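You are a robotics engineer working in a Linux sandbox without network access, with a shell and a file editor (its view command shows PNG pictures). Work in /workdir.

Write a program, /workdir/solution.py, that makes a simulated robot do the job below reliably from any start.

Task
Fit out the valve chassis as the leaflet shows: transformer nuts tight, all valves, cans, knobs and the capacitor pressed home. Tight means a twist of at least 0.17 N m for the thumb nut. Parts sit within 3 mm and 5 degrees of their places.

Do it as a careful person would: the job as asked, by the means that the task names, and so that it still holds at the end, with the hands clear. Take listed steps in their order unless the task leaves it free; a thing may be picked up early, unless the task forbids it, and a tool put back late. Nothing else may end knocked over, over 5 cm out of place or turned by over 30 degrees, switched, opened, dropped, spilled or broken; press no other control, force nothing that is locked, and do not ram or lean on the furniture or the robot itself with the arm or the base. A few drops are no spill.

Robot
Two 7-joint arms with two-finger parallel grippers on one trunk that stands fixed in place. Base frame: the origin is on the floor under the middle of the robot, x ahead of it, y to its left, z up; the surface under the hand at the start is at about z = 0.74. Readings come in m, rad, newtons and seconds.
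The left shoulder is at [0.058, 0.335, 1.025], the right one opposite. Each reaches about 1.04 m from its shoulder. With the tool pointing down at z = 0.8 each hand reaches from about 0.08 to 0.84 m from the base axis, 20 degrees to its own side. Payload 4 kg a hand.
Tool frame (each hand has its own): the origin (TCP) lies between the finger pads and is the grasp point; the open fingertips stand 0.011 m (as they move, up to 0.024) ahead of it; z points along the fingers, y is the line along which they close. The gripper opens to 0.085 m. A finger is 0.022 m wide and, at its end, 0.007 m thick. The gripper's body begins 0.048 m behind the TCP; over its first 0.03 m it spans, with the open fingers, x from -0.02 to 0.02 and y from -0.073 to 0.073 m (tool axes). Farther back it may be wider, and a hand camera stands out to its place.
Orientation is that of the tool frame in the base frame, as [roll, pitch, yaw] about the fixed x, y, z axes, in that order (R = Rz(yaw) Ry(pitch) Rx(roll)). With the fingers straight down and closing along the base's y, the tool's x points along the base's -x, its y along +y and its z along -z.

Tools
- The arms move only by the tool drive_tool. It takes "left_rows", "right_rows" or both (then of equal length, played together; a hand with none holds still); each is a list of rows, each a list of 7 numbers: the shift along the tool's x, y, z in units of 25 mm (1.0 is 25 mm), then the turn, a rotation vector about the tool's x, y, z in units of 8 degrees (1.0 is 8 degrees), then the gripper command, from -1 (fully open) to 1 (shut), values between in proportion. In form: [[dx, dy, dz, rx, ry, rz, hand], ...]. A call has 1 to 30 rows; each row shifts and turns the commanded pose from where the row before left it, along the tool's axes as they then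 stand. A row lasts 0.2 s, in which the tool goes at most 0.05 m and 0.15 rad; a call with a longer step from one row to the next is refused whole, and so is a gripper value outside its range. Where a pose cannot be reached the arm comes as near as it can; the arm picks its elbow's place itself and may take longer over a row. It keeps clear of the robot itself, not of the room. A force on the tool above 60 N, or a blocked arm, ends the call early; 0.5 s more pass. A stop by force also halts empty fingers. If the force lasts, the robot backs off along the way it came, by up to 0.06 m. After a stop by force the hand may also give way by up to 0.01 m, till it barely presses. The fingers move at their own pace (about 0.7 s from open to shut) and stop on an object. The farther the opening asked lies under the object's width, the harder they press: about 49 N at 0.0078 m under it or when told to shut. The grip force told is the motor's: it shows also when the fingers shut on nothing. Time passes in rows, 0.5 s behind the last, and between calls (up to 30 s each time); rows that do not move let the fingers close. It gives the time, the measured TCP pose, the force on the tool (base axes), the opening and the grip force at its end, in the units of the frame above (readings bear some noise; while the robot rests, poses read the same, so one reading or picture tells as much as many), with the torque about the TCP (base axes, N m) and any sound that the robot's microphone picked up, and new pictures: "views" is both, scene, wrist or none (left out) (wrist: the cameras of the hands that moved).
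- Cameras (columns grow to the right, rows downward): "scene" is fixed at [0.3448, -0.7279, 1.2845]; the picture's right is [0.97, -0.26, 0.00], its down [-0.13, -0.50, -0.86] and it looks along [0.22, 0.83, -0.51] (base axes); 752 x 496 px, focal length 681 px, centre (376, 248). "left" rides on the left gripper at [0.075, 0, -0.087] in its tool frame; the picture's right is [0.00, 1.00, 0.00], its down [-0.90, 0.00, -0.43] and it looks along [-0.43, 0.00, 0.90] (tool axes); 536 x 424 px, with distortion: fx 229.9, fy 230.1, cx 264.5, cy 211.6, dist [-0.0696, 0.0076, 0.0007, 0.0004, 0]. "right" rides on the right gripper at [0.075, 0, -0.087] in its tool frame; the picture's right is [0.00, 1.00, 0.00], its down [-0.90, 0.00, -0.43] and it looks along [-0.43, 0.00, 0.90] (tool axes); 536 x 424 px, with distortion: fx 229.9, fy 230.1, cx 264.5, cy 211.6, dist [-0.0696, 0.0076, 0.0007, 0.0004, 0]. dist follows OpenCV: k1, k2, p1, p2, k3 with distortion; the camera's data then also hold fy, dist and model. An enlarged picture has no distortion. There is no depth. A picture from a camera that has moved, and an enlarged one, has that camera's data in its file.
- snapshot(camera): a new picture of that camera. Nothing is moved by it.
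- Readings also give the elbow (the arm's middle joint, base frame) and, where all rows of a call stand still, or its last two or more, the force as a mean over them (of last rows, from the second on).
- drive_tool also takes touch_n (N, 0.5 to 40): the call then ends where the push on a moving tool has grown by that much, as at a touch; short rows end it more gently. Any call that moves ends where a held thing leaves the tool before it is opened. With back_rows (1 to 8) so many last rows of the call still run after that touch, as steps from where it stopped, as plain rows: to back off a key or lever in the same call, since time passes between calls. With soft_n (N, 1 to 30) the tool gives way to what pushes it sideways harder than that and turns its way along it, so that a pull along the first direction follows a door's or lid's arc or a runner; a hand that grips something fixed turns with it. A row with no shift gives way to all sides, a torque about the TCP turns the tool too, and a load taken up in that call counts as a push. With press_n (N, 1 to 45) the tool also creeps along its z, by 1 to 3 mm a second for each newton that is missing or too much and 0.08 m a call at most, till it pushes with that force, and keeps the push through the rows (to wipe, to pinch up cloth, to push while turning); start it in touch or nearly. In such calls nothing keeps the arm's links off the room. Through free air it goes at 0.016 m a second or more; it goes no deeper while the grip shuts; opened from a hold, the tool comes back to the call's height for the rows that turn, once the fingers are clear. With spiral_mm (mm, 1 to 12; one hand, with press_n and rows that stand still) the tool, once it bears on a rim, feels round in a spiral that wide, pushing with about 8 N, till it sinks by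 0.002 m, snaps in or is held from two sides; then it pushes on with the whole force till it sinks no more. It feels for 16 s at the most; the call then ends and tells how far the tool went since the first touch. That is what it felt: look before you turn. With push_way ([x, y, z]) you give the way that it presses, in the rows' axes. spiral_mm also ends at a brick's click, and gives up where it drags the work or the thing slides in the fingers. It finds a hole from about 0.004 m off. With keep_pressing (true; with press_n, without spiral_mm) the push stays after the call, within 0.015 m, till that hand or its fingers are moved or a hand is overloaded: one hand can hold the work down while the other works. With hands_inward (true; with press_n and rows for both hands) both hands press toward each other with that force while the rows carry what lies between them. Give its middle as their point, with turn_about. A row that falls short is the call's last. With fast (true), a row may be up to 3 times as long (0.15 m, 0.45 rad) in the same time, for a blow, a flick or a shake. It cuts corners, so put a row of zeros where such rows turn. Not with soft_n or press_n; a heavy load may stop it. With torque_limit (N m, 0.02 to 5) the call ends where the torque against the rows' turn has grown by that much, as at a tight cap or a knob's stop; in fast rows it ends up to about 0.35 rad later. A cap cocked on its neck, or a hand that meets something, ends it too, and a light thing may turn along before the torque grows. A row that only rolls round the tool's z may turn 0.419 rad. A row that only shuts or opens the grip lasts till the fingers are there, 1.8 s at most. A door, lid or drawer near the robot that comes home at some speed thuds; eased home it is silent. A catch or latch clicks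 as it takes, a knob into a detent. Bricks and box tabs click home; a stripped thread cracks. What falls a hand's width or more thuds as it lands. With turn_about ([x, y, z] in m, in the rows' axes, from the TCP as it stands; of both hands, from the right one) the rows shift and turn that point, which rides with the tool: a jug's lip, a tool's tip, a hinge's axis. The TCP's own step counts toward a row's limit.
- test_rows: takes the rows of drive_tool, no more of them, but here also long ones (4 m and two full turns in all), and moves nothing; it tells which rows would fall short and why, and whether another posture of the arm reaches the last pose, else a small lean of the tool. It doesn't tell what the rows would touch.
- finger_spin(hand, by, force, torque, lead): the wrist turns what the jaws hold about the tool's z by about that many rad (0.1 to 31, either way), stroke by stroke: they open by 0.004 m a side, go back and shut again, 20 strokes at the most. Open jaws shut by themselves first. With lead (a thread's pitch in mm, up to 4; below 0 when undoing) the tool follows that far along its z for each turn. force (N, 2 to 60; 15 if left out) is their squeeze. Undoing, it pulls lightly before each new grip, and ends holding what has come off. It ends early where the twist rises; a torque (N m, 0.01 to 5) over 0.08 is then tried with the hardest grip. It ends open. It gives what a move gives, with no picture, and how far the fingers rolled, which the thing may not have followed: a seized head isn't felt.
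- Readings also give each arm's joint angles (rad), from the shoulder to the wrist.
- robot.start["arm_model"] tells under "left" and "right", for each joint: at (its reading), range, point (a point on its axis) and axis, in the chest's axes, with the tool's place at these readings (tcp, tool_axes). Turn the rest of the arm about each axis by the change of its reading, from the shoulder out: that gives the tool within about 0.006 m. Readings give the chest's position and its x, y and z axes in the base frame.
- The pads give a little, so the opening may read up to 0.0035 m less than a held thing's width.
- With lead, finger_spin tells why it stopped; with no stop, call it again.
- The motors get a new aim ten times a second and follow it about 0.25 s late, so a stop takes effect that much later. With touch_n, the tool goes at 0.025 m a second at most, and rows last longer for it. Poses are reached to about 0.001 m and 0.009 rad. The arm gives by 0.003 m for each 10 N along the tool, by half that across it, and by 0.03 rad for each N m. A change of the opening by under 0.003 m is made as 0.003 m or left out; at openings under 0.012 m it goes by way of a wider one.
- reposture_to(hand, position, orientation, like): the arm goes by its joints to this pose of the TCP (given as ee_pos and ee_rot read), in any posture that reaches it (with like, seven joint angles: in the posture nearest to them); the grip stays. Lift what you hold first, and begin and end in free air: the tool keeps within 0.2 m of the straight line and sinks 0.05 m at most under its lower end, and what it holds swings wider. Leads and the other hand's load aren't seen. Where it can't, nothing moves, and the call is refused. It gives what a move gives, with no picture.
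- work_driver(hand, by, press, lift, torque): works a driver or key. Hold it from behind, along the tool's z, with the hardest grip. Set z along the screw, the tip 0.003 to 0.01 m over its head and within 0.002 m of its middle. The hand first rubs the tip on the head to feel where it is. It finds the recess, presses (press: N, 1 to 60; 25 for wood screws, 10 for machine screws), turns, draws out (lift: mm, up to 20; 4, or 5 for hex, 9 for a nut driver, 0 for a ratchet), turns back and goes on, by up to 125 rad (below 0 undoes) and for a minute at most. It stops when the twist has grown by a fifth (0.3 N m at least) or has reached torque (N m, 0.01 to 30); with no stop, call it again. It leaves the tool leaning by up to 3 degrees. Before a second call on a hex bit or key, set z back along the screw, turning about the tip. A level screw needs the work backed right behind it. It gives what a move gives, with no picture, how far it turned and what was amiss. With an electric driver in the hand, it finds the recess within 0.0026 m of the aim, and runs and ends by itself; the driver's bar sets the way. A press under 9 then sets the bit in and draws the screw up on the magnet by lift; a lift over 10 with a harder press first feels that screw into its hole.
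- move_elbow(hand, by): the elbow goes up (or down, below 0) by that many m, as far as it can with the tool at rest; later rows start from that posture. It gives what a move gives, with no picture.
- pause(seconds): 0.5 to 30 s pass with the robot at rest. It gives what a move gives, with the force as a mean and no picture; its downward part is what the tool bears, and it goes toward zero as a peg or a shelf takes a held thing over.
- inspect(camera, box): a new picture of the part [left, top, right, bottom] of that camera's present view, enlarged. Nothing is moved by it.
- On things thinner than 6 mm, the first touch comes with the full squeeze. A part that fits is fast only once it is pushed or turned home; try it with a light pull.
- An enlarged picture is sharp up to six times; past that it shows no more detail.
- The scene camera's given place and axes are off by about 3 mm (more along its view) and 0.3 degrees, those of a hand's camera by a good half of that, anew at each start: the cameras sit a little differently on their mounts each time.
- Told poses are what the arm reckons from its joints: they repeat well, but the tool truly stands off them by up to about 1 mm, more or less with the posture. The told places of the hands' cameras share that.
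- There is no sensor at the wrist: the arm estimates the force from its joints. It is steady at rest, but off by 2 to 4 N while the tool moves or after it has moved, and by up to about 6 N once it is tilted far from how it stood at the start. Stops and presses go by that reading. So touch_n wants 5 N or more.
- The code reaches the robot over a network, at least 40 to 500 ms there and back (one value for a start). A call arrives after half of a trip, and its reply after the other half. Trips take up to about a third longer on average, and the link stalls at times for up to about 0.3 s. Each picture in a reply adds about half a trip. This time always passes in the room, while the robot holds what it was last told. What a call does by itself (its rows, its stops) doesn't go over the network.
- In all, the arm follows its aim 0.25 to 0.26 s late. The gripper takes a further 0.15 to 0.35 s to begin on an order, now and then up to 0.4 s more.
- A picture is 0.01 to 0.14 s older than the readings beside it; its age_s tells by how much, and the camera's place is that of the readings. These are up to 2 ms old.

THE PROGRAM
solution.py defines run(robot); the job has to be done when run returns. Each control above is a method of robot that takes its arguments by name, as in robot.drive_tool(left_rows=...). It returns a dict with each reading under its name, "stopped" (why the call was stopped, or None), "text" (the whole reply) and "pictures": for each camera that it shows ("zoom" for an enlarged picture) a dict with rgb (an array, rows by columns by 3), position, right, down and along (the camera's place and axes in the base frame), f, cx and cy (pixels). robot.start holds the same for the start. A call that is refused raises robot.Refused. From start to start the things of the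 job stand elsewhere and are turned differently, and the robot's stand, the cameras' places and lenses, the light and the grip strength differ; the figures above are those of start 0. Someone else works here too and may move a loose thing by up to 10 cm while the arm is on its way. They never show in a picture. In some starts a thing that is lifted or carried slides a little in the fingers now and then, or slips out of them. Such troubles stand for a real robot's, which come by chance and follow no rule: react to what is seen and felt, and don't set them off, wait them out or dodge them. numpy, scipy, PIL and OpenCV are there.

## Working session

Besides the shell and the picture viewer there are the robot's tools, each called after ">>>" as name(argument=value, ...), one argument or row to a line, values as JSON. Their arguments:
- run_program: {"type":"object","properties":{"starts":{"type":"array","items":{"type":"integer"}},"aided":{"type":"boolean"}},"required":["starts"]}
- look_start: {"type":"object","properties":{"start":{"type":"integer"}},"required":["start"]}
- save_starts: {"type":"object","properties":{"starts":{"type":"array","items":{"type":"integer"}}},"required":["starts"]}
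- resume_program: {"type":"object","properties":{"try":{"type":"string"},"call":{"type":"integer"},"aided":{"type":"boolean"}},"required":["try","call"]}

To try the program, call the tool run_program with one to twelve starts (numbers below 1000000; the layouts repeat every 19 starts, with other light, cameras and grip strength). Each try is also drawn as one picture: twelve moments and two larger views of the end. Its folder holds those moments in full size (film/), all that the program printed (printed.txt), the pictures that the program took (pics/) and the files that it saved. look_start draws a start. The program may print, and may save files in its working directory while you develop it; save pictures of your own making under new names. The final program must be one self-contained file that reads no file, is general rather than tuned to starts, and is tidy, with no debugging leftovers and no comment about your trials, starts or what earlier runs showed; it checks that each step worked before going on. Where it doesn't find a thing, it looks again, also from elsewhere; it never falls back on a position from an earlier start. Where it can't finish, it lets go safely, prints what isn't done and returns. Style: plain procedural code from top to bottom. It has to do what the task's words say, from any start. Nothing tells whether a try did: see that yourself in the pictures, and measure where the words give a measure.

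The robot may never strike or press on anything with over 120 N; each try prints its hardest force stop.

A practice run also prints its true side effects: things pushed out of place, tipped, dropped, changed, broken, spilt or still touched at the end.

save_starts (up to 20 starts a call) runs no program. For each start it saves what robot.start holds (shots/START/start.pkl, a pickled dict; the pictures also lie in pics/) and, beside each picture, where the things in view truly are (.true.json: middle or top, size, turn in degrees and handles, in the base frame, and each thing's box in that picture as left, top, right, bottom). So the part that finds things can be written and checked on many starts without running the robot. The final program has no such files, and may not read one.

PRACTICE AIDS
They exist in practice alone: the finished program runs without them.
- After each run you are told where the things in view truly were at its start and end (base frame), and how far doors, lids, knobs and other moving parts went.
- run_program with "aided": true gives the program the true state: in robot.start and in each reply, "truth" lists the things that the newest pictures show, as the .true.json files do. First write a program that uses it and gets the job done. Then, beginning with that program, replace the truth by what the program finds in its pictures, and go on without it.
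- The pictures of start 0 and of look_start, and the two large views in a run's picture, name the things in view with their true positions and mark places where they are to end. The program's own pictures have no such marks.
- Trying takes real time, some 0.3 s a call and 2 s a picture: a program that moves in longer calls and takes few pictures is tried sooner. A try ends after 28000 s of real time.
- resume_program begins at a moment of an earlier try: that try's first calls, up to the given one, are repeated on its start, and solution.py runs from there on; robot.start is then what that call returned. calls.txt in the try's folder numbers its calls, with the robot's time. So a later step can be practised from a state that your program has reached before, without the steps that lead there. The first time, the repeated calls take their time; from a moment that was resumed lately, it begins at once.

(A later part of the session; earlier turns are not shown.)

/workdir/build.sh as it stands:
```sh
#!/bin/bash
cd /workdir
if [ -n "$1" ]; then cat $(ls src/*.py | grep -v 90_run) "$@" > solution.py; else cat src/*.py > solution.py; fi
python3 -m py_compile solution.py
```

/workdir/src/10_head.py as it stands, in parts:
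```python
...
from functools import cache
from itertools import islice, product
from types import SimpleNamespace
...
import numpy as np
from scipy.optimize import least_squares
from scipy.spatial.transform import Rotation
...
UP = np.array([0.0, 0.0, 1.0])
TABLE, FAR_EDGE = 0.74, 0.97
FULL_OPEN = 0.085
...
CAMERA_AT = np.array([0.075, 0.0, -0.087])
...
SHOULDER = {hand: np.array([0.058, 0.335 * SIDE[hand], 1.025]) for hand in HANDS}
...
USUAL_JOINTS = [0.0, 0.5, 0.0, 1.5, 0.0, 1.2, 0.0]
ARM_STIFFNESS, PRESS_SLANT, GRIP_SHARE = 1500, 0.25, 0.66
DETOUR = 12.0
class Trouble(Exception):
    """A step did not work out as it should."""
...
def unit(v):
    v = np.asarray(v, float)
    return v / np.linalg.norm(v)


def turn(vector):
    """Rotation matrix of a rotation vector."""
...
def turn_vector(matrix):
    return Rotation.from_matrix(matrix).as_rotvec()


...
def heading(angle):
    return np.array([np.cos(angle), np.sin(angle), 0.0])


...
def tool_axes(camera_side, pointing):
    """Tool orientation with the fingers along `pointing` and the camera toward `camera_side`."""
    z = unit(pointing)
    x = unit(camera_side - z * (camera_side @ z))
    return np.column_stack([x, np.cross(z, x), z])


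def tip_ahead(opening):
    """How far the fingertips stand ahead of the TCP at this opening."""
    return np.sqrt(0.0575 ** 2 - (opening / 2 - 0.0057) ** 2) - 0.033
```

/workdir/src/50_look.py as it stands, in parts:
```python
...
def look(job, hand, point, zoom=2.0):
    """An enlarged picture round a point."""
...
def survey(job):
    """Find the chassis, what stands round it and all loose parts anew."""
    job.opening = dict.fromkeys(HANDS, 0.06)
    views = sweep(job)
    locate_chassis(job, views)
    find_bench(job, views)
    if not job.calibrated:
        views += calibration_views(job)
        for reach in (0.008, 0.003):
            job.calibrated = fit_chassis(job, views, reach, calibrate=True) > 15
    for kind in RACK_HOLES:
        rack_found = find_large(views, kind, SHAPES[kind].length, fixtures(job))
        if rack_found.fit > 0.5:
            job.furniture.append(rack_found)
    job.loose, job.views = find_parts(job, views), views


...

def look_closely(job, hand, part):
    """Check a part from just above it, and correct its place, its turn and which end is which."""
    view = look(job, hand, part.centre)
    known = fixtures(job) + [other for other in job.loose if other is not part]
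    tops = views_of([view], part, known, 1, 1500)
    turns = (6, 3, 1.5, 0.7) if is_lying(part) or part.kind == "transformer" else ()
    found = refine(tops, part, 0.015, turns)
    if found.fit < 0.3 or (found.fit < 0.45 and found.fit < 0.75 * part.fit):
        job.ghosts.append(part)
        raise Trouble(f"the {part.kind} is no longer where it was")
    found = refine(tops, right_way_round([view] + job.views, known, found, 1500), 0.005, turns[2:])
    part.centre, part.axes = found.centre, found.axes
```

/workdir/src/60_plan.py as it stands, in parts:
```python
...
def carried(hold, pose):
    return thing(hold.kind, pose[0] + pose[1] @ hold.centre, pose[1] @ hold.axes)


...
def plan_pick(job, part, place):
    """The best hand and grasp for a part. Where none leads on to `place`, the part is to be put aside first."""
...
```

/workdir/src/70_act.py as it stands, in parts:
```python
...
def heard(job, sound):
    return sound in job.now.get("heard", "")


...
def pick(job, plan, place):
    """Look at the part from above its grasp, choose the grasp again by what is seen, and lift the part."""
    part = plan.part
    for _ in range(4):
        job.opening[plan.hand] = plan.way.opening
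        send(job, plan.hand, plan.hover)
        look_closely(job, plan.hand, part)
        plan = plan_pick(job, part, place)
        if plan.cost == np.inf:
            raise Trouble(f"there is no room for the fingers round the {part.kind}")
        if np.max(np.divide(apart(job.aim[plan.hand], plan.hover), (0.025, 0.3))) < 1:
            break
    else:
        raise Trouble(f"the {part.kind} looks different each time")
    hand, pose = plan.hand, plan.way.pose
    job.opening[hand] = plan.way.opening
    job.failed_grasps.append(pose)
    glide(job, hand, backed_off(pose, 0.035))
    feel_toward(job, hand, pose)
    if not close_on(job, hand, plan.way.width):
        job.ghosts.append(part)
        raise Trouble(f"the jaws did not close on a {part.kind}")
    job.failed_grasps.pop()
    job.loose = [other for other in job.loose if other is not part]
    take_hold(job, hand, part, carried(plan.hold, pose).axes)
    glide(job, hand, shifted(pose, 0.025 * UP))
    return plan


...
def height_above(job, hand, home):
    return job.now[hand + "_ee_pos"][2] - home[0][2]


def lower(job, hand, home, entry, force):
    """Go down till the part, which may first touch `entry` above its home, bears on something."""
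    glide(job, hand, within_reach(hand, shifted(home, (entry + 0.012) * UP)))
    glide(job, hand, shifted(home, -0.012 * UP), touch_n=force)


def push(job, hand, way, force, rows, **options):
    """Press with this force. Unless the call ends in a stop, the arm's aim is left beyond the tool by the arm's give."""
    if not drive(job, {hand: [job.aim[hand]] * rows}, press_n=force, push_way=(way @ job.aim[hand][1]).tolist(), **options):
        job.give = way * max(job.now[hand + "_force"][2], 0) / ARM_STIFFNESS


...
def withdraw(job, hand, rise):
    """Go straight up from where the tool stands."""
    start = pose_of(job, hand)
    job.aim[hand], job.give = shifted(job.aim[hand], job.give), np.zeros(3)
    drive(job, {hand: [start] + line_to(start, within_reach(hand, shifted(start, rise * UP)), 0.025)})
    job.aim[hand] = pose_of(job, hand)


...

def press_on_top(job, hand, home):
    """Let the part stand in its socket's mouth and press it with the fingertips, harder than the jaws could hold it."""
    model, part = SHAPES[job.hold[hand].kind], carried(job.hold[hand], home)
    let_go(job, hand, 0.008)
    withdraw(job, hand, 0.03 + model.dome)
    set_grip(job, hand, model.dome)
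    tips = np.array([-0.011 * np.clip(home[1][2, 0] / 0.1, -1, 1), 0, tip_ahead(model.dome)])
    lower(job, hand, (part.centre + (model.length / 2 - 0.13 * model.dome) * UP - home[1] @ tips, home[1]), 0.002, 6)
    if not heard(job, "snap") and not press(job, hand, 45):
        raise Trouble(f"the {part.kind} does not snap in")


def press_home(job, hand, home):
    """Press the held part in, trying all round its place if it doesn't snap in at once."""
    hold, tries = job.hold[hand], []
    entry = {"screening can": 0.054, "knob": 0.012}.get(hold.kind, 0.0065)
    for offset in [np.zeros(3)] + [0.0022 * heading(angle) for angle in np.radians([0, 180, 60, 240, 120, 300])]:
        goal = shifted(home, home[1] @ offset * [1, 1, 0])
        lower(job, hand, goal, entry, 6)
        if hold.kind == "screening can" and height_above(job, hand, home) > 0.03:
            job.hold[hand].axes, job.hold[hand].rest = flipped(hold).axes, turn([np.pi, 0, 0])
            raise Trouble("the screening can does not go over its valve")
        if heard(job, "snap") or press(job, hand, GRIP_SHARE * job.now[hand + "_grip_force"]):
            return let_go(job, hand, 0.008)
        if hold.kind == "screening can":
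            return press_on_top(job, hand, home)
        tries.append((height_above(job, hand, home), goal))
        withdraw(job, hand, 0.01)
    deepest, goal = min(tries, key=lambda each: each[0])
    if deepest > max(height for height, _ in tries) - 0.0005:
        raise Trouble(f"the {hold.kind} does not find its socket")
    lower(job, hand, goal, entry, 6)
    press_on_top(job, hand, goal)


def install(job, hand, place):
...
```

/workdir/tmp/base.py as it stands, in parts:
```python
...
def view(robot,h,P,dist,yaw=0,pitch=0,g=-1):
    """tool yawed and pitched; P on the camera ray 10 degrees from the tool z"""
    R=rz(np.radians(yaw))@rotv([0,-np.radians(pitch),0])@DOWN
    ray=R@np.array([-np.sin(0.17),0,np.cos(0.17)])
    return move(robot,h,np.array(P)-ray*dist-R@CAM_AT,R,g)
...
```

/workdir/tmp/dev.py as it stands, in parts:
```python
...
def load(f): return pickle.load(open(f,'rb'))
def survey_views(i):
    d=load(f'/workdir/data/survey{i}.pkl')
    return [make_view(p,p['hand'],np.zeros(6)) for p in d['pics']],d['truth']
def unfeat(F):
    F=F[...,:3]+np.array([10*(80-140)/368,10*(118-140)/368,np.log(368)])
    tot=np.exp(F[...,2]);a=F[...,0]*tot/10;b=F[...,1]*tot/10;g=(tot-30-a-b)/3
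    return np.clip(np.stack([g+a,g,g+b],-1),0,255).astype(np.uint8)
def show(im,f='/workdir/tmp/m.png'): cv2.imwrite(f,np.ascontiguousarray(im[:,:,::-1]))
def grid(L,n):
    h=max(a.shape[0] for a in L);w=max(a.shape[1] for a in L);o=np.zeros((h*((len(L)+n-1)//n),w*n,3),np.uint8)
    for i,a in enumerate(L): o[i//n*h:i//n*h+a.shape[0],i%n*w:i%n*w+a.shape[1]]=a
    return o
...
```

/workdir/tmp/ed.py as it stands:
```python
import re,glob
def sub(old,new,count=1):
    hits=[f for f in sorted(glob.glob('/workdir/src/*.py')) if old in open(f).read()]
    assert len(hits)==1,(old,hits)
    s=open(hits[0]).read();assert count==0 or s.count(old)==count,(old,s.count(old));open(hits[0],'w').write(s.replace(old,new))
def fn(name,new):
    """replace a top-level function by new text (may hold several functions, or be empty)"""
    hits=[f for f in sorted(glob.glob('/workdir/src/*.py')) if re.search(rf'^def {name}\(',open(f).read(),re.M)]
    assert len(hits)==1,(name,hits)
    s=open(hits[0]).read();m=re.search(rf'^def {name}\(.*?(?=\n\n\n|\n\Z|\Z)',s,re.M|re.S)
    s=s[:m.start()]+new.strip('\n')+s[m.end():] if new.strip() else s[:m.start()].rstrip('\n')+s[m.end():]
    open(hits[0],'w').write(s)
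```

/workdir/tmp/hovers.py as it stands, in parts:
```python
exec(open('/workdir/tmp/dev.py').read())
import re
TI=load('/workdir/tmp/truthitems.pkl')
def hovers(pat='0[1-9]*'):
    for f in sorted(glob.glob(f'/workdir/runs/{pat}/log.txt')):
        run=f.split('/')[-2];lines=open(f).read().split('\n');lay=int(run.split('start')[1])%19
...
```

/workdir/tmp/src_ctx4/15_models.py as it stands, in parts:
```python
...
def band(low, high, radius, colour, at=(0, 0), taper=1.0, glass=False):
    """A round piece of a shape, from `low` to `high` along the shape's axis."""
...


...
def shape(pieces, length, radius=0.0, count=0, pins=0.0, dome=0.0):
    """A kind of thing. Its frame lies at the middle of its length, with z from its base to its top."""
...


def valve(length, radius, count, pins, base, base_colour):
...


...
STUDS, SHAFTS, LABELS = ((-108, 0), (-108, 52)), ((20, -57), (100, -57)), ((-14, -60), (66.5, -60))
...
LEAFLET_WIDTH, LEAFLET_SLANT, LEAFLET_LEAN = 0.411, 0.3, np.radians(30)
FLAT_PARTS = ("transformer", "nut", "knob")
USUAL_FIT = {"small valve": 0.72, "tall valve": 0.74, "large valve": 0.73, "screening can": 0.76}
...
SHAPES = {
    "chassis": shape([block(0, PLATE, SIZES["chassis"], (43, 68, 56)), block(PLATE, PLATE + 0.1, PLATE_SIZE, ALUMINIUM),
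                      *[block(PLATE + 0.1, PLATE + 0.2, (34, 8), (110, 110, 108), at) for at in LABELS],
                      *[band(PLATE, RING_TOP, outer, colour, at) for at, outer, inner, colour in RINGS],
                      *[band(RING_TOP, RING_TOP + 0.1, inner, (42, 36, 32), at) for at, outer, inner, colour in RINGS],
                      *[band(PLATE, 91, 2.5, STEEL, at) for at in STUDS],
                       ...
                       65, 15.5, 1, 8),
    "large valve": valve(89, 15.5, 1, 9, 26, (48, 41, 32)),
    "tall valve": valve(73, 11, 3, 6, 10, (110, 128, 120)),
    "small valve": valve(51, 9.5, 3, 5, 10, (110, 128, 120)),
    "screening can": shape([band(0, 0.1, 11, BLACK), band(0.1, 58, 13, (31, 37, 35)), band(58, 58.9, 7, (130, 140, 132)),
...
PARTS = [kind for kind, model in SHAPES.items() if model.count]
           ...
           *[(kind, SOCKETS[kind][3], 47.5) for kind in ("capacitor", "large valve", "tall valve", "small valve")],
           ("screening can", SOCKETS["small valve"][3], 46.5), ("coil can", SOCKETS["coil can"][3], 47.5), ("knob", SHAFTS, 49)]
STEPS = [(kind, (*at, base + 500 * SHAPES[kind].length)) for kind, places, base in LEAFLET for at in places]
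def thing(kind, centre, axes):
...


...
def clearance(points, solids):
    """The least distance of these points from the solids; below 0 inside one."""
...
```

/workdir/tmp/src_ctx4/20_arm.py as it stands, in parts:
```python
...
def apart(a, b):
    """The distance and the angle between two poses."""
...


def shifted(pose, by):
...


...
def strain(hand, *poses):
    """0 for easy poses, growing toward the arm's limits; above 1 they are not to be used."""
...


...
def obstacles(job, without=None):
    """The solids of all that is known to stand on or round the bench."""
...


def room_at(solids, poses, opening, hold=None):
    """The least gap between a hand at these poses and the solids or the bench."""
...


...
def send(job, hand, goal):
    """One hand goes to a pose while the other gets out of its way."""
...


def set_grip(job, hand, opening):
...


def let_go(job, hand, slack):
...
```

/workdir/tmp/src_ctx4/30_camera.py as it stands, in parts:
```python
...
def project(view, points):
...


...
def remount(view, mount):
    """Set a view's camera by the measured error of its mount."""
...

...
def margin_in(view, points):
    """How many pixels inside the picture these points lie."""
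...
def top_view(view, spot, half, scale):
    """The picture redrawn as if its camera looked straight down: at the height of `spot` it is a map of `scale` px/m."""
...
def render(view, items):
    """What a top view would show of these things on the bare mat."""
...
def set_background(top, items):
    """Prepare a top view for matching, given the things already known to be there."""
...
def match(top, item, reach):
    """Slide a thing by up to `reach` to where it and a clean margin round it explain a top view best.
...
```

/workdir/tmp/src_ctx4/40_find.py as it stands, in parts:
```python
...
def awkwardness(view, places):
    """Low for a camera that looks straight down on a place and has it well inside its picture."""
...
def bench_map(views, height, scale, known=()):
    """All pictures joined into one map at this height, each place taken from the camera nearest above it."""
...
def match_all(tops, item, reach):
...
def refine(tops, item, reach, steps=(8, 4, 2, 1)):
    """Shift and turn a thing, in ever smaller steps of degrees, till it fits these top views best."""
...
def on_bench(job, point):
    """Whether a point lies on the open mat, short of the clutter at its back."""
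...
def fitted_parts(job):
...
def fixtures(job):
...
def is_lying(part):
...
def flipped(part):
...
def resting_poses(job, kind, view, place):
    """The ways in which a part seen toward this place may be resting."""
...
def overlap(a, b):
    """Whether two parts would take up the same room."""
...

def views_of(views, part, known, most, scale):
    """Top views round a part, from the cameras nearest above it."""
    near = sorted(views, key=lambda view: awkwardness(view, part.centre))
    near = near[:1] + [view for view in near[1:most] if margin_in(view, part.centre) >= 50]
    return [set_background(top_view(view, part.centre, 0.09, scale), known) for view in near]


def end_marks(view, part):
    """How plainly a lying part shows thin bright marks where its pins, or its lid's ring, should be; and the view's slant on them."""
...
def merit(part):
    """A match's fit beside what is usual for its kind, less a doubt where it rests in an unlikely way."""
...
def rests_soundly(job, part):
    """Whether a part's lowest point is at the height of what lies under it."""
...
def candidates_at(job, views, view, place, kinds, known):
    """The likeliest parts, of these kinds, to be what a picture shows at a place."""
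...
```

View /workdir/tmp/m.png

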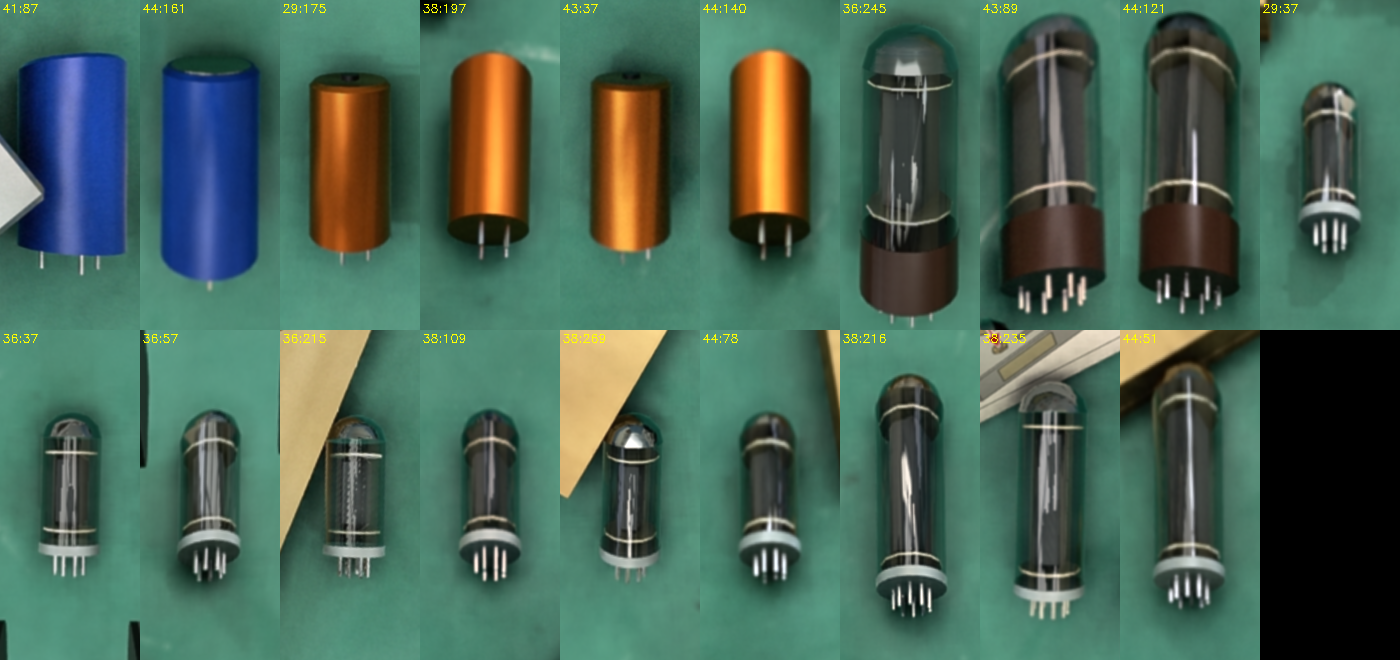

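```bash
cd /workdir && cat tmp/evalnew.py | cut -c1-250; cat tmp/evalall.sh; cat > tmp/mksamples.py <<'EOF'
# samples: (tag, view, truth part, known) for lying parts in the surveys and hovers
exec(open('/workdir/tmp/hovers.py').read())
S=[]
for run,n,s,v,q,known,said in hovers():
    if is_lying(q): S.append((f'h{run[9:]}:{n}',[v],q,known))
for f in sorted(glob.glob('/workdir/runs/01[46]*/survey035.pkl')):
    s=SimpleNamespace(**load(f));st=f.split('/')[-2][9:];lay=int(st)%19
    T=[]
    for q in TI[lay][1:]:
        q=thing(q.kind,q.centre,q.axes)
        if is_lying(q): q.axes=tool_axes(UP,q.axes[:,2]*[1,1,0]);q.centre[2]=TABLE+SHAPES[q.kind].radius
        T.append(q)
    for q in T:
        if is_lying(q): S.append((f's{st}',[v for v in s.views if margin_in(v,q.centre)>45],q,fixtures(s)+[o for o in T if o is not q]))
    for r in s.furniture[-2:]: print(st,r.kind,r.centre,round(np.degrees(turn_vector(r.axes)[2]),1),round(r.fit,2))
pickle.dump(S,open('/workdir/tmp/samples.pkl','wb'));print(len(S))
EOF
OMP_NUM_THREADS=1 python3 tmp/mksamples.py | tail -3; ls -la tmp/samples.pkl; python3 -c "
import pickle;d=pickle.load(open('/workdir/data/survey17.pkl','rb'));print([(t.get('name'),) for t in d['truth']][:30])"
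```

```text
import sys
exec(open('/workdir/tmp/hard.py').read().split("if __name__")[0])
def perceive(V,fitted=()):
    job=SimpleNamespace(fitted=list(fitted),mount={h:np.zeros(6) for h in HANDS},furniture=[],loose=[],ghosts=[],chassis=None);t=time.process_time()
    for v in V: remount(v,np.zeros(6))
    locate_chassis(job,V[:18]);find_bench(job,V[:18]);n=[fit_chassis(job,V,r,calibrate=True) for r in (.008,.003)]
    for k in RACK_HOLES: job.furniture.append(find_large(V,k,.015,fixtures(job)))
    job.loose=find_parts(job,V);return job,time.process_time()-t
def report(name,job,t,truth):
    used=[];s='';rev=[]
    for it in truth:
        p=min(job.loose,key=lambda p:np.linalg.norm(p.centre-it.centre));d=np.linalg.norm(p.centre-it.centre)*1000;a=np.degrees(np.arccos(np.clip(p.axes[:,2]@it.axes[:,2],-1,1)));used.append(id(p))
        if p.kind!=it.kind or d>5.5 or 9<a<171 or p.fit<.5: s+=f' | {it.kind} {np.round(it.centre,2)} -> {p.kind} d{d:.0f} a{a:.0f} f{p.fit:.2f}'
        elif a>90: rev.append(it.kind[:3])
    ex=[f'{p.kind} {p.fit:.2f} {np.round(p.centre,2)}' for p in job.loose if id(p) not in used and (p.kind not in('nut','knob') or p.fit<.6 or is_lying(p))]
    print(name,f't{t:.0f} N{len(job.loose)} wall {job.wall:.2f}','rev',*rev,s,'extra' if ex else '',*ex,flush=True)
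if __name__=='__main__':
  for a in sys.argv[1:]:
    if a.isdigit(): i=int(a);V,T=survey_views(i);job,t=perceive(V);report(a,job,t,TI[i][1:]);pickle.dump(job,open(f'/workdir/data/world{i}.pkl','wb'))
    else:
        r,n=a.split(':');run=glob.glob(f'/workdir/runs/*{r}')[-1].split('/')[-1];j=state_at(run,int(n),'survey');i=int(run.split('start')[1])%19
        job,t=perceive(j.views,j.fitted);report(a,job,t,TI[i][1:])
export OMP_NUM_THREADS=1; cd /workdir; (python3 tmp/evalnew.py 0 1 2 3 4 5 6 7 8 9 014_start19:35 014_start22:35 > tmp/a.txt 2>&1 &  python3 tmp/evalnew.py 10 11 12 13 14 15 16 17 18 014_start29:35 014_start36:35 014_start19:90 > tmp/b.txt 2>&1; wait); cat tmp/a.txt tmp/b.txt | cut -c1-330
44 small rack [0.5701 0.3043 0.7475] 89.7 0.94
44 large rack [ 0.6    -0.3092  0.7475] 89.9 0.98
129
-rw-r--r-- 1 agent agent 371197564 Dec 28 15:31 tmp/samples.pkl
[('valve chassis',), ('mains transformer',), ('small valve',), ('small valve',), ('small valve',), ('tall valve',), ('tall valve',), ('tall valve',), ('large valve',), ('copper coil can',), ('copper coil can',), ('smoothing capacitor',), ('screening can',), ('screening can',), ('screening can',), ('control knob',)]
```

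```bash
cd /workdir && cat > tmp/t4.py <<'EOF'
exec(open('/workdir/tmp/dev.py').read())
S=load('/workdir/tmp/samples.pkl');R={}
def sample(view,points):
    pixels=project(view,points).astype(np.float32);return cv2.remap(view.image[...,2],pixels[...,0],pixels[...,1],cv2.INTER_LINEAR)
for tag,V,q,known in S:
    if 'valve' in q.kind: continue
    M=SHAPES[q.kind]
    for v in V:
        for true,w in ((1,q),(0,flipped(q))):
            end=w.centre-w.axes[:,2]*M.length/2;sl=-unit(v.position-end)@w.axes[:,2]
            if sl<.19: continue
            a=match(views_of([v],w,known,1,1500)[0],w,.01);end=a.centre-a.axes[:,2]*M.length/2
            if M.pins: c=end_marks(v,a)[0]
            else:
                g=np.linspace(-.0055,.0055,7);c=sample(v,end+g[:,None,None]*UP+g[:,None]*np.cross(UP,a.axes[:,2])).mean()
            R.setdefault((q.kind,true),[]).append((round(sl,2),round(float(c),2),tag[0]))
for k in sorted(R): print(k,' '.join(f'{a}:{b}{"h"*(t=="h")}' for a,b,t in sorted(R[k])))
EOF
OMP_NUM_THREADS=1 python3 tmp/t4.py
```

```text
('capacitor', 0) 0.23:0.0 0.23:0.02h 0.23:0.02 0.42:0.04
('coil can', 0) 0.19:0.01h 0.28:0.0 0.29:0.0 0.34:0.0 0.43:0.0
('coil can', 1) 0.28:0.82 0.34:0.99 0.34:1.46h 0.36:1.34h
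('screening can', 0) 0.2:-0.83h 0.21:-1.13h 0.28:-1.21 0.3:-0.99 0.3:-0.9
('screening can', 1) 0.2:-1.91 0.24:-2.29 0.24:-2.28 0.24:-2.05 0.24:-2.01 0.26:-2.09 0.27:-1.97 0.31:-2.06 0.32:-2.01h 0.34:-2.13 0.51:-2.42
```

```bash
cd /workdir && cat > tmp/t5.py <<'EOF'
exec(open('/workdir/tmp/dev.py').read())
S=[s for s in load('/workdir/tmp/samples.pkl') if 'valve' in s[2].kind and s[0] not in('h29:57','h29:86')]
def v2(length,radius,count,pins,base,bc,mica=(215,205,170),pc=(95,115,105),rings=True):
    tint,dome=(31,59,47),length-0.6*radius;dark=(50,54,50);lo,hi=base+3.7,length-radius-3.7
    P=[band(base,dome,radius,tint,glass=True),band(dome,length,0.9*radius,tint,taper=0.5,glass=True),band(0,6.5,pins,pc),band(6.5,6.6,radius,(60,80,68)),band(6.6,base,radius,bc),
       band(base,lo-.4,.85*radius,dark),band(lo+.5,hi-.5,.7*radius,(62,68,62)),band(hi+.4,dome,.85*radius,(60,66,60)),band(dome,length-1.5,0.75*radius,(62,73,66),taper=0.5)]
    if rings: P+=[band(z-.4,z+.4,.87*radius,mica) for z in (lo,hi)]+[band(lo+.4,lo+.5,.87*radius,dark),band(hi-.5,hi-.4,.87*radius,dark)]
    return shape(P,length,radius,count,pins,dome=radius)
def setm(**k):
    w=k.pop('w',(140,165,150))
    SHAPES['small valve']=v2(51,9.5,3,5,10,w,**k);SHAPES['tall valve']=v2(73,11,3,6,10,w,**k);SHAPES['large valve']=v2(89,15.5,1,9,26,(62,45,38),**k)
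TOPS=[views_of(V,q,known,2,1500 if tag[0]=='h' else 1200) for tag,V,q,known in S]
def ev(name):
    R={}
    for (tag,V,q,known),tops in zip(S,TOPS):
        a=refine(tops,q,.006,(2,));b=match_all(tops,flipped(a),.008);o={'small valve':'tall valve','tall valve':'small valve','large valve':'tall valve'}[q.kind]
        c=max(match_all(tops,thing(o,w.centre,w.axes),.015).fit for w in (a,b))
        R.setdefault((tag[0],q.kind[:3]),[]).append((a.fit,a.fit-b.fit,a.fit-c))
    print(name)
    for k in sorted(R): x=np.array(R[k]);print('  ',k,len(x),'mean',x.mean(0).round(2),'min',x.min(0).round(2))
if __name__=='__main__':
    ev('old');setm();ev('new');setm(rings=False);ev('norings')
EOF
OMP_NUM_THREADS=1 python3 tmp/t5.py
```

```text
old
   ('h', 'lar') 3 mean [0.75 0.32 0.79] min [0.72 0.29 0.46]
   ('h', 'sma') 7 mean [0.66 0.08 0.18] min [0.48 0.03 0.04]
   ('h', 'tal') 3 mean [0.64 0.03 0.07] min [ 0.6  -0.03  0.01]
   ('s', 'lar') 8 mean [0.75 0.34 0.51] min [0.7  0.3  0.44]
   ('s', 'sma') 24 mean [0.7  0.11 0.21] min [0.55 0.05 0.12]
   ('s', 'tal') 24 mean [0.73 0.08 0.12] min [0.6  0.   0.01]
new
   ('h', 'lar') 3 mean [0.78 0.33 0.83] min [0.78 0.26 0.46]
   ('h', 'sma') 7 mean [0.67 0.09 0.2 ] min [0.53 0.06 0.09]
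   ('h', 'tal') 3 mean [0.64 0.03 0.07] min [ 0.6  -0.04  0.02]
   ('s', 'lar') 8 mean [0.77 0.33 0.53] min [0.73 0.3  0.49]
   ('s', 'sma') 24 mean [0.67 0.08 0.19] min [0.53 0.06 0.14]
   ('s', 'tal') 24 mean [0.71 0.06 0.11] min [0.62 0.01 0.03]
norings
   ('h', 'lar') 3 mean [0.79 0.34 0.85] min [0.79 0.27 0.47]
   ('h', 'sma') 7 mean [0.67 0.09 0.2 ] min [0.52 0.05 0.09]
   ('h', 'tal') 3 mean [0.64 0.03 0.06] min [ 0.61 -0.02  0.02]
   ('s', 'lar') 8 mean [0.77 0.34 0.54] min [0.74 0.31 0.49]
   ('s', 'sma') 24 mean [0.68 0.09 0.2 ] min [0.53 0.04 0.14]
   ('s', 'tal') 24 mean [0.71 0.06 0.12] min [0.61 0.01 0.02]
```

```bash
cd /workdir && cat > tmp/t6.py <<'EOF'
exec(open('/workdir/tmp/t5.py').read().split("if __name__")[0])
def sample(view,points):
    pixels=project(view,points).astype(np.float32);return cv2.remap(view.image[...,2],pixels[...,0],pixels[...,1],cv2.INTER_LINEAR)
def wafer(v,a):
    M=SHAPES[a.kind];z=a.axes[:,2];F=tool_axes(v.position-a.centre,z);ang=np.linspace(-.7,.7,15)
    arc=M.radius*(np.cos(ang)[:,None]*F[:,0]+np.sin(ang)[:,None]*F[:,1])
    b=sample(v,a.centre+(np.linspace(.005,.012,15)[:,None,None]-M.length/2)*z+arc)
    p=np.percentile(b,25,axis=1)
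    return np.convolve(p,np.ones(5)/5,'valid').max()
R={}
for (tag,V,q,known),tops in zip(S,TOPS):
    if q.kind=='large valve': continue
    v=min(V,key=lambda v:awkwardness(v,q.centre));a=refine(tops[:1],q,.006,(2,));b=match_all(tops[:1],flipped(a),.008)
    R.setdefault(tag[0],[]).append((wafer(v,a),wafer(v,b),a.fit-b.fit))
for k,x in R.items():
    x=np.array(x);print(k,'true',np.sort(x[:,0]).round(2)[[0,1,2,-1]],'false',np.sort(x[:,1]).round(2)[[0,-3,-2,-1]],'diff',np.sort(x[:,0]-x[:,1]).round(2)[:5],'with fit',np.sort(x[:,0]-x[:,1]+2*x[:,2]).round(2)[:5])
EOF
OMP_NUM_THREADS=1 python3 tmp/t6.py
```

```text
h true [0.3  0.3  0.34 0.49] false [-0.65 -0.25 -0.23 -0.22] diff [0.52 0.59 0.59 0.68 0.77] with fit [0.53 0.72 0.75 0.89 0.9 ]
s true [0.04 0.19 0.22 0.53] false [-0.66 -0.11 -0.09  0.04] diff [0.38 0.43 0.46 0.49 0.51] with fit [0.39 0.59 0.64 0.65 0.67]
```

```bash
cd /workdir && cat > /tmp/e.py <<'EOF'
exec(open('/workdir/tmp/ed.py').read())
sub("from itertools import islice, product","from itertools import combinations, islice, product")
sub("from scipy.optimize import least_squares","from scipy.optimize import least_squares, milp")
sub("1500, 0.25, 0.66","1500, 0.33, 0.66")
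sub('("knob", SHAFTS, 49)','("knob", SHAFTS, 50.5)')
sub("valve(73, 11, 3, 6, 10, (110, 128, 120))","valve(73, 11, 3, 6, 10, (130, 152, 140))")
sub("valve(51, 9.5, 3, 5, 10, (110, 128, 120))","valve(51, 9.5, 3, 5, 10, (130, 152, 140))")
sub("valve(89, 15.5, 1, 9, 26, (48, 41, 32))","valve(89, 15.5, 1, 9, 26, (60, 44, 37))")
fn("end_marks",'''
def brightness_at(view, points):
    pixels = project(view, points).astype(np.float32)
    return cv2.remap(view.image[..., 2], pixels[..., 0], pixels[..., 1], cv2.INTER_LINEAR)


def base_shows(view, can):
    """Whether the end of a lying can that is taken for its base shows thin bright pins, or a black opening."""
    model, axis = SHAPES[can.kind], can.axes[:, 2]
    base, across = can.centre - axis * model.length / 2, np.linspace(-0.012, 0.012, 61)[:, None] * np.cross(UP, axis)
    if not model.pins:
        return brightness_at(view, base + across[16:-16] + np.linspace(-0.005, 0.005, 7)[:, None, None] * UP).mean() < -1.55
    profile = brightness_at(view, base + across + np.linspace(0.001, 0.005, 9)[:, None, None] * axis).mean(0, keepdims=True)
    return (profile - cv2.morphologyEx(profile, cv2.MORPH_OPEN, np.ones((1, 13))))[0, 7:-7].max() > 0.3


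def wafer_brightness(view, valve):
    """How bright a lying valve is all across, just above its pins, where the pale wafer should be."""
    model, angles = SHAPES[valve.kind], np.linspace(-0.7, 0.7, 15)
    arc = model.radius * np.column_stack([np.cos(angles), np.sin(angles)]) @ tool_axes(view.position - valve.centre, valve.axes[:, 2]).T[:2]
    arcs = valve.centre + (np.linspace(0.005, 0.012, 15)[:, None, None] - model.length / 2) * valve.axes[:, 2] + arc
    return np.convolve(np.percentile(brightness_at(view, arcs), 25, axis=1), np.ones(5) / 5, "valid").max()
''')
fn("right_way_round",'''
def right_way_round(views, known, part):
    """A lying valve with its base at the end where the pictures show it."""
    if not is_lying(part) or not SHAPES[part.kind].dome:
        return part
    view = min(views, key=lambda view: awkwardness(view, part.centre))
    top, = views_of([view], part, known, 1, 1400)
    return max((match(top, way, 0.008) for way in (part, flipped(part))), key=lambda way: way.fit + 0.3 * wafer_brightness(view, way))
''')
sub('''def views_of(views, part, known, most, scale):''','''def views_of(views, part, known, most, scale, half=0.09):''')
sub("top_view(view, part.centre, 0.09, scale)","top_view(view, part.centre, half, scale)")
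fn("find_parts",'''
def likeliest_set(candidates, credits, wanted):
    """The candidates of the highest credit in all that neither overlap nor outnumber their kind."""
    if not candidates:
        return []
    clashes = [np.isin(range(len(candidates)), (i, j)) for (i, a), (j, b) in combinations(enumerate(candidates), 2)
               if np.linalg.norm(a.centre - b.centre) < 0.07 and (overlap(a, b) or overlap(b, a))]
    kinds = [[part.kind == kind for part in candidates] for kind in wanted]
    limits = np.array(kinds + clashes, float), 0, [*wanted.values()] + [1] * len(clashes)
    chosen = milp(-np.array(credits), integrality=1, bounds=(0, 1), constraints=limits).x
    return [part for part, taken in zip(candidates, chosen) if taken > 0.5]


def find_parts(job, views):
    """The loose parts: every spot that the known things leave unexplained is tried against each missing kind."""
    def credit(part):
        doubts = [(0.2, job.ghosts), (9, fitted_parts(job))]
        return merit(part) - sum(doubt for doubt, others in doubts for other in others if part.kind == other.kind and overlap(part, other))

    wanted = {kind: SHAPES[kind].count - sum(fitted == kind for fitted, _ in job.fitted) for kind in PARTS}
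    found, tried = [], [refine(views_of(views, part, fixtures(job), 2, 700), part, 0.004, (3,)) for part in job.loose]
    for least in (0.55, 0.4, 0.25):
        missing = [kind for kind in PARTS if sum(part.kind == kind for part in found) < wanted[kind]]
        if not missing:
            break
        known = fixtures(job) + found
        whole = bench_map(views, TABLE + 0.012, 500, known)
        blobs = cv2.GaussianBlur(cv2.erode(np.minimum(whole.strange, 5), np.ones((3, 3))), (0, 0), 3)
        seeds = (blobs == cv2.dilate(blobs, np.ones((13, 13)))) & (blobs > 1.3 * least)
        for place, owner in zip(whole.places[seeds], whole.owner[seeds]):
            if on_bench(job, place):
                tried += candidates_at(job, views, views[owner], place, missing, known)
        likely = [part for part in tried if credit(part) > least]
        found = likeliest_set(likely, [credit(part) - 0.9 * least for part in likely], wanted)
    for i, part in enumerate(found):
        known = fixtures(job) + found[:i] + found[i + 1:]
        found[i] = refine(views_of(views, part, known, 2, 1200), right_way_round(views, known, part), 0.004, (3, 1.5))
    return found
''')
sub('''            job.furniture.append(rack_found)
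''','''            job.furniture.append(refine(views_of(views, rack_found, fixtures(job), 3, 900, 0.14), rack_found, 0.006, (1, 0.5, 0.25)))
''')
fn("look_closely",'''
def look_closely(job, hand, part):
    """Check a part from near by, and correct its place and its turn. Gives the picture."""
    view = look(job, hand, part.centre)
    known = fixtures(job) + [other for other in job.loose if other is not part]
    tops = views_of([view], part, known, 1, 1500)
    turns = (6, 3, 1.5, 0.7) if is_lying(part) or part.kind == "transformer" else ()
    found = refine(tops, part, 0.015, turns)
    if found.fit < 0.3 or (found.fit < 0.45 and found.fit < 0.75 * part.fit):
        job.ghosts.append(part)
        raise Trouble(f"the {part.kind} is no longer where it was")
    found = refine(tops, right_way_round([view], known, found), 0.005, turns[2:])
    part.centre, part.axes = found.centre, found.axes
    return view


def look_at_end(job, hand, can):
    """Find out which end of a lying can is its base, by a slanting look at the end that is easier to see."""
    model, solids, options = SHAPES[can.kind], obstacles(job, can), []
    for way, aside in product((can, flipped(can)), (0, -0.3, 0.3, -0.6, 0.6)):
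        axis = way.axes[:, 2]
        sight, end = unit(0.5 * axis + aside * np.cross(UP, axis) - UP), can.centre - axis * model.length / 2
        hidden = max(0.008 - clearance(end - np.linspace(0.002, 0.15, 30)[:, None] * sight, solids), 0)
        for angle, back in product(np.radians(np.arange(0, 360, 30)), (0.15, 0.45)):
            axes = tool_axes(heading(angle), sight) @ turn([0, back, 0])
            pose = end - 0.24 * sight - axes @ CAMERA_AT, axes
            options.append((10 * strain(hand, pose) ** 4 + 1000 * hidden + abs(aside) + apart(job.aim[hand], pose)[1], pose, way))
    options.sort(key=lambda option: option[0])
    _, pose, way = next((option for option in options if room_at(solids, [option[1]], FULL_OPEN) > 0.02), options[0])
    can.axes = way.axes
    send(job, hand, pose)
    if not base_shows(look_closely(job, hand, can), can):
        can.centre, can.axes = can.centre + can.axes[:, 2] * 0.0065 * (model.pins > 0), flipped(can).axes
''')
sub('''    part = plan.part
    for _ in range(4):
        job.opening[plan.hand] = plan.way.opening
        send(job, plan.hand, plan.hover)
        look_closely(job, plan.hand, part)
        plan = plan_pick(job, part, place)
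        if plan.cost == np.inf:
            raise Trouble(f"there is no room for the fingers round the {part.kind}")
''','''    part = plan.part
    ends_unknown = place and is_lying(part) and part.kind in CANS
    for _ in range(5):
        job.opening[plan.hand] = plan.way.opening
        if ends_unknown:
            look_at_end(job, plan.hand, part)
        else:
            send(job, plan.hand, plan.hover)
            look_closely(job, plan.hand, part)
        ends_unknown, plan = False, plan_pick(job, part, place)
        if plan.cost == np.inf:
            raise Trouble(f"there is no room for the fingers round the {part.kind}")
''')
sub('FLAT_PARTS = ("transformer", "nut", "knob")','FLAT_PARTS, CANS = ("transformer", "nut", "knob"), ("capacitor", "screening can", "coil can")')
fn("press",'''
def press(job, hand, force, rows=5):
    """Press down, slanting toward the shoulder against the arm's outward give. Tells whether something snapped in."""
    push(job, hand, unit(PRESS_SLANT * unit((SHOULDER[hand] - job.aim[hand][0]) * [1, 1, 0]) - UP), force, rows)
    return heard(job, "snap")
''')
fn("press_on_top",'''
def press_harder(job, hand, home):
    """Press a part that stands in its socket with more force than the jaws can hold.

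    A valve slides up in them till the palm bears on its dome; a flat top is pressed with the fingertips."""
    part = carried(job.hold[hand], home)
    model = SHAPES[part.kind]
    if not model.dome:
        let_go(job, hand, 0.008)
        withdraw(job, hand, 0.035)
        set_grip(job, hand, 0.0)
        tips = np.array([-0.011 * np.clip(home[1][2, 0] / 0.1, -1, 1), 0, tip_ahead(0.0)])
        lower(job, hand, (part.centre + model.length / 2 * UP - home[1] @ tips, home[1]), 0.002, 6)
    if not heard(job, "snap") and not press(job, hand, 45, rows=15):
        raise Trouble(f"the {part.kind} does not snap in")
    if model.dome:
        let_go(job, hand, 0.008)
''')
fn("press_home",'''
def press_home(job, hand, home):
    """Press the held part in. If it doesn't snap in, try all round its place, and press harder where it sank deepest."""
    hold, heights = job.hold[hand], []
    entry = {"screening can": 0.054, "knob": 0.011}.get(hold.kind, 0.0065)
    offsets = [np.zeros(3)] + [0.0022 * heading(angle) for angle in np.radians([0, 180, 60, 240, 120, 300])]
    for offset in offsets * 2:
        goal = shifted(home, home[1] @ offset * [1, 1, 0])
        lower(job, hand, goal, entry, 6)
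        if hold.kind == "screening can" and height_above(job, hand, home) > 0.03:
            hold.axes, hold.rest = flipped(hold).axes, turn([np.pi, 0, 0])
            raise Trouble("the screening can does not go over its valve")
        if heard(job, "snap") or press(job, hand, GRIP_SHARE * job.now[hand + "_grip_force"]):
            return let_go(job, hand, 0.008)
        heights.append(height_above(job, hand, home))
        in_socket = len(heights) >= len(offsets) and heights[-1] < min(min(heights) + 0.0006, max(heights) - 0.001)
        if in_socket or hold.kind == "screening can":
            return press_harder(job, hand, goal)
        if len(heights) == len(offsets) and np.ptp(heights) < 0.001:
            break
        withdraw(job, hand, 0.01)
    raise Trouble(f"the {hold.kind} does not find its socket")
''')
EOF
python3 /tmp/e.py && sed -i 's/    for k in RACK_HOLES: job.furniture.append(find_large(V,k,.015,fixtures(job)))/    for k in RACK_HOLES:\n        r=find_large(V,k,.015,fixtures(job));r2=refine(views_of(V,r,fixtures(job),3,900,.14),r,.006,(1,.5,.25));job.furniture.append(r2);job.note=getattr(job,"note","")+f" r{np.linalg.norm(r.centre-r2.centre)*1000:.1f}"/; s/print(name,f.t{t:.0f} N{len(job.loose)} wall {job.wall:.2f}.,/print(name,f"t{t:.0f} N{len(job.loose)}",job.note,/; s/elif a>90: rev/elif a>90 and it.kind not in CANS: rev/; s/d>5.5 or/d>5.5+4*(it.kind in CANS) or/' tmp/evalnew.py && sed -i 's/014_start22:35/014_start22:35 016_start38:35 016_start41:35/; s/014_start19:90/016_start43:35 016_start44:35/' tmp/evalall.sh && ./build.sh && time bash tmp/evalall.sh
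```

```text
0 t18 N18  r0.5 r0.7 rev  
1 t19 N18  r0.7 r1.4 rev  
2 t18 N18  r0.4 r0.2 rev  
3 t18 N18  r0.1 r1.0 rev  
4 t18 N18  r0.2 r0.6 rev  
5 t18 N18  r1.1 r1.7 rev  
6 t20 N18  r0.6 r0.5 rev  
7 t20 N18  r0.5 r1.4 rev  
8 t19 N18  r0.5 r0.8 rev  
9 t20 N18  r0.3 r0.4 rev  
014_start19:35 t20 N18  r0.9 r0.5 rev  
014_start22:35 t19 N18  r1.6 r0.5 rev  
016_start38:35 t19 N18  r0.7 r0.7 rev  
016_start41:35 t19 N18  r1.4 r0.4 rev  
10 t19 N18  r0.1 r0.2 rev  
11 t19 N18  r0.3 r0.3 rev  
12 t18 N18  r1.0 r0.9 rev  
13 t18 N18  r0.5 r0.4 rev  
14 t18 N18  r0.4 r2.3 rev  
15 t18 N18  r0.5 r0.2 rev  | small valve [ 0.68 -0.14  0.75] -> small valve d4 a6 f0.42 
16 t19 N18  r0.3 r1.1 rev  
17 t18 N18  r0.0 r0.3 rev  | large valve [ 0.48 -0.38  0.76] -> large valve d7 a4 f0.63 
18 t22 N18  r0.7 r1.1 rev  | tall valve [ 0.66 -0.48  0.75] -> tall valve d9 a1 f0.59 | tall valve [ 0.68 -0.34  0.78] -> small valve d87 a90 f0.70 extra tall valve 0.57 [ 0.61 -0.48  0.78]
014_start29:35 t20 N18  r0.8 r1.0 rev  
014_start36:35 t18 N18  r0.9 r0.5 rev  
016_start43:35 t19 N18  r0.6 r1.2 rev  
016_start44:35 t19 N18  r1.4 r0.9 rev  
real	4m29.445s
user	8m13.580s
sys	0m19.975s
```

```bash
cd /workdir && cat > tmp/t7.py <<'EOF'
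exec(open('/workdir/tmp/dev.py').read())
TI=load('/workdir/tmp/truthitems.pkl');A=[];B=[]
for i,c in [(15,(.68,-.14,.75)),(17,(.48,-.38,.755)),(18,(.68,-.34,.78)),(18,(.635,-.48,.76))]:
    w=load(f'/workdir/data/world{i}.pkl');V,T=survey_views(i);[remount(v,w.mount[v.hand]) for v in V];c=np.array(c)
    v=min(V,key=lambda v:awkwardness(v,c));top=top_view(v,c,.07,2400)
    A.append(unfeat(top.image));B.append(unfeat(render(top,fixtures(w)+w.loose)))
    q=min(TI[i],key=lambda q:np.linalg.norm(q.centre-c));print(q.kind,q.centre,q.axes[:,2],v.position)
show(grid(A+B,4))
EOF
python3 tmp/t7.py
```

```text
small valve [ 0.675  -0.144   0.7495] [-0.2079 -0.9781  0.    ] [ 0.6617 -0.2393  1.0982]
large valve [ 0.477  -0.381   0.7555] [0.9703 0.2419 0.    ] [ 0.5408 -0.4407  1.1004]
tall valve [ 0.68  -0.335  0.785] [0. 0. 1.] [ 0.6598 -0.4395  1.1024]
tall valve [ 0.656 -0.482  0.751] [0.9744 0.225  0.    ] [ 0.5413 -0.4384  1.1016]
```

View /workdir/tmp/m.png

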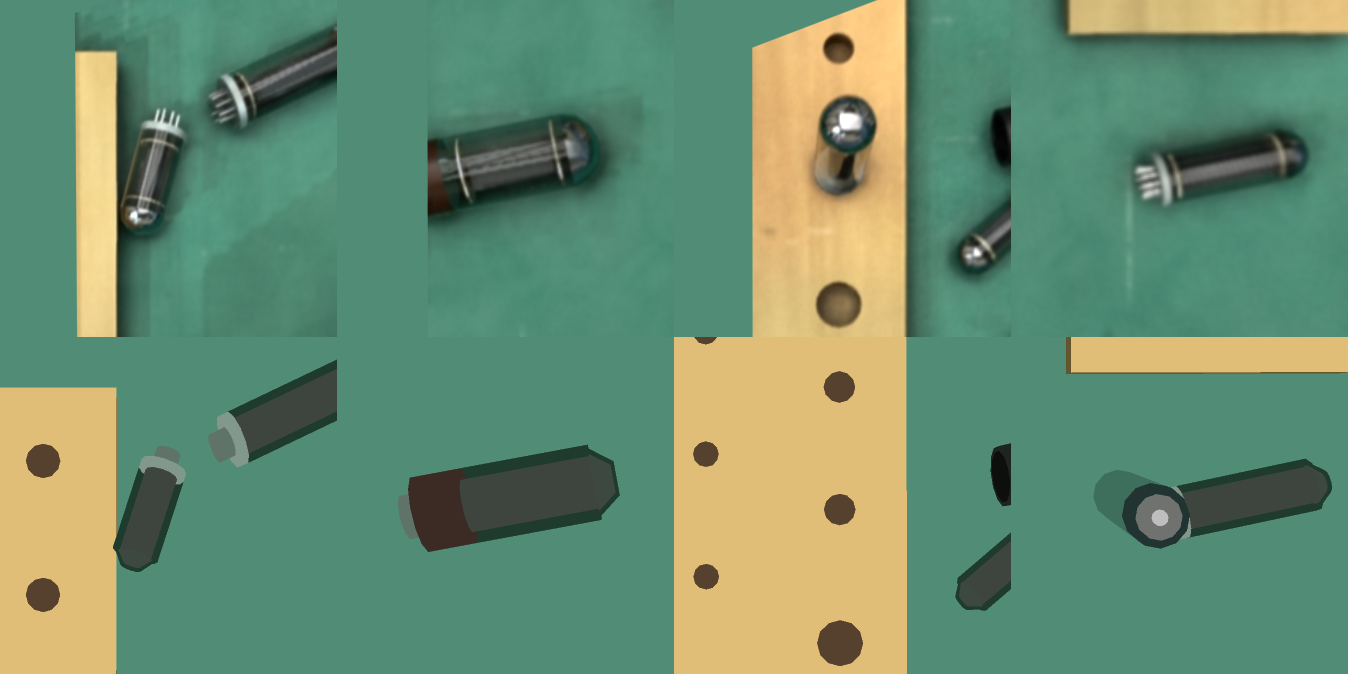

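```bash
cd /workdir && cat > tmp/t8.py <<'EOF'
exec(open('/workdir/tmp/dev.py').read())
w=load('/workdir/data/world18.pkl');V,T=survey_views(18);[remount(v,w.mount[v.hand]) for v in V];c=np.array([.68,-.335,.785])
known=fixtures(w)+[p for p in w.loose if is_lying(p) or 'valve' not in p.kind]
whole=bench_map(V,TABLE+.012,500,known);blobs=cv2.GaussianBlur(cv2.erode(np.minimum(whole.strange,5),np.ones((3,3))),(0,0),3)
seeds=(blobs==cv2.dilate(blobs,np.ones((13,13))))&(blobs>.3)
for place,o,b in zip(whole.places[seeds],whole.owner[seeds],blobs[seeds]):
    if np.linalg.norm((place-c)[:2])<.05:
        print(place,o,b);top=set_background(top_view(V[o],place,.11,330),known)
        for p in resting_poses(w,'tall valve',V[o],place):
            if not is_lying(p): m=match(top,p,.034);print('   ',m.centre,round(m.fit,2),rests_soundly(w,m))
        print([(p.kind,p.centre,round(p.fit,2),is_lying(p)) for p in candidates_at(w,V,V[o],place,['tall valve'],known)])
q=thing('tall valve',c,np.eye(3));print([round(match(t,q,.006).fit,2) for t in views_of(V,q,known,3,700)])
EOF
python3 tmp/t8.py
```

```text
[0.59, 0.49, 0.59]
```

```bash
cd /workdir && cat >> tmp/t8.py <<'EOF'
u=project(whole,[c[0],c[1],TABLE+.012]).astype(int);sl=np.s_[u[1]-40:u[1]+40,u[0]-40:u[0]+40]
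L=[unfeat(whole.image[sl]),np.dstack([np.clip(whole.strange[sl]*50,0,255)]*3).astype(np.uint8),np.dstack([np.clip(blobs[sl]*100,0,255)]*3).astype(np.uint8),np.dstack([whole.owner[sl]*14]*3).astype(np.uint8)]
show(cv2.resize(grid(L,4),None,fx=4,fy=4,interpolation=0));print(blobs[sl][25:55,25:55].max(),np.unique(whole.owner[sl]))
EOF
python3 tmp/t8.py
```

```text
[0.59, 0.49, 0.59]
0.117219225 [2 4 6 8]
```

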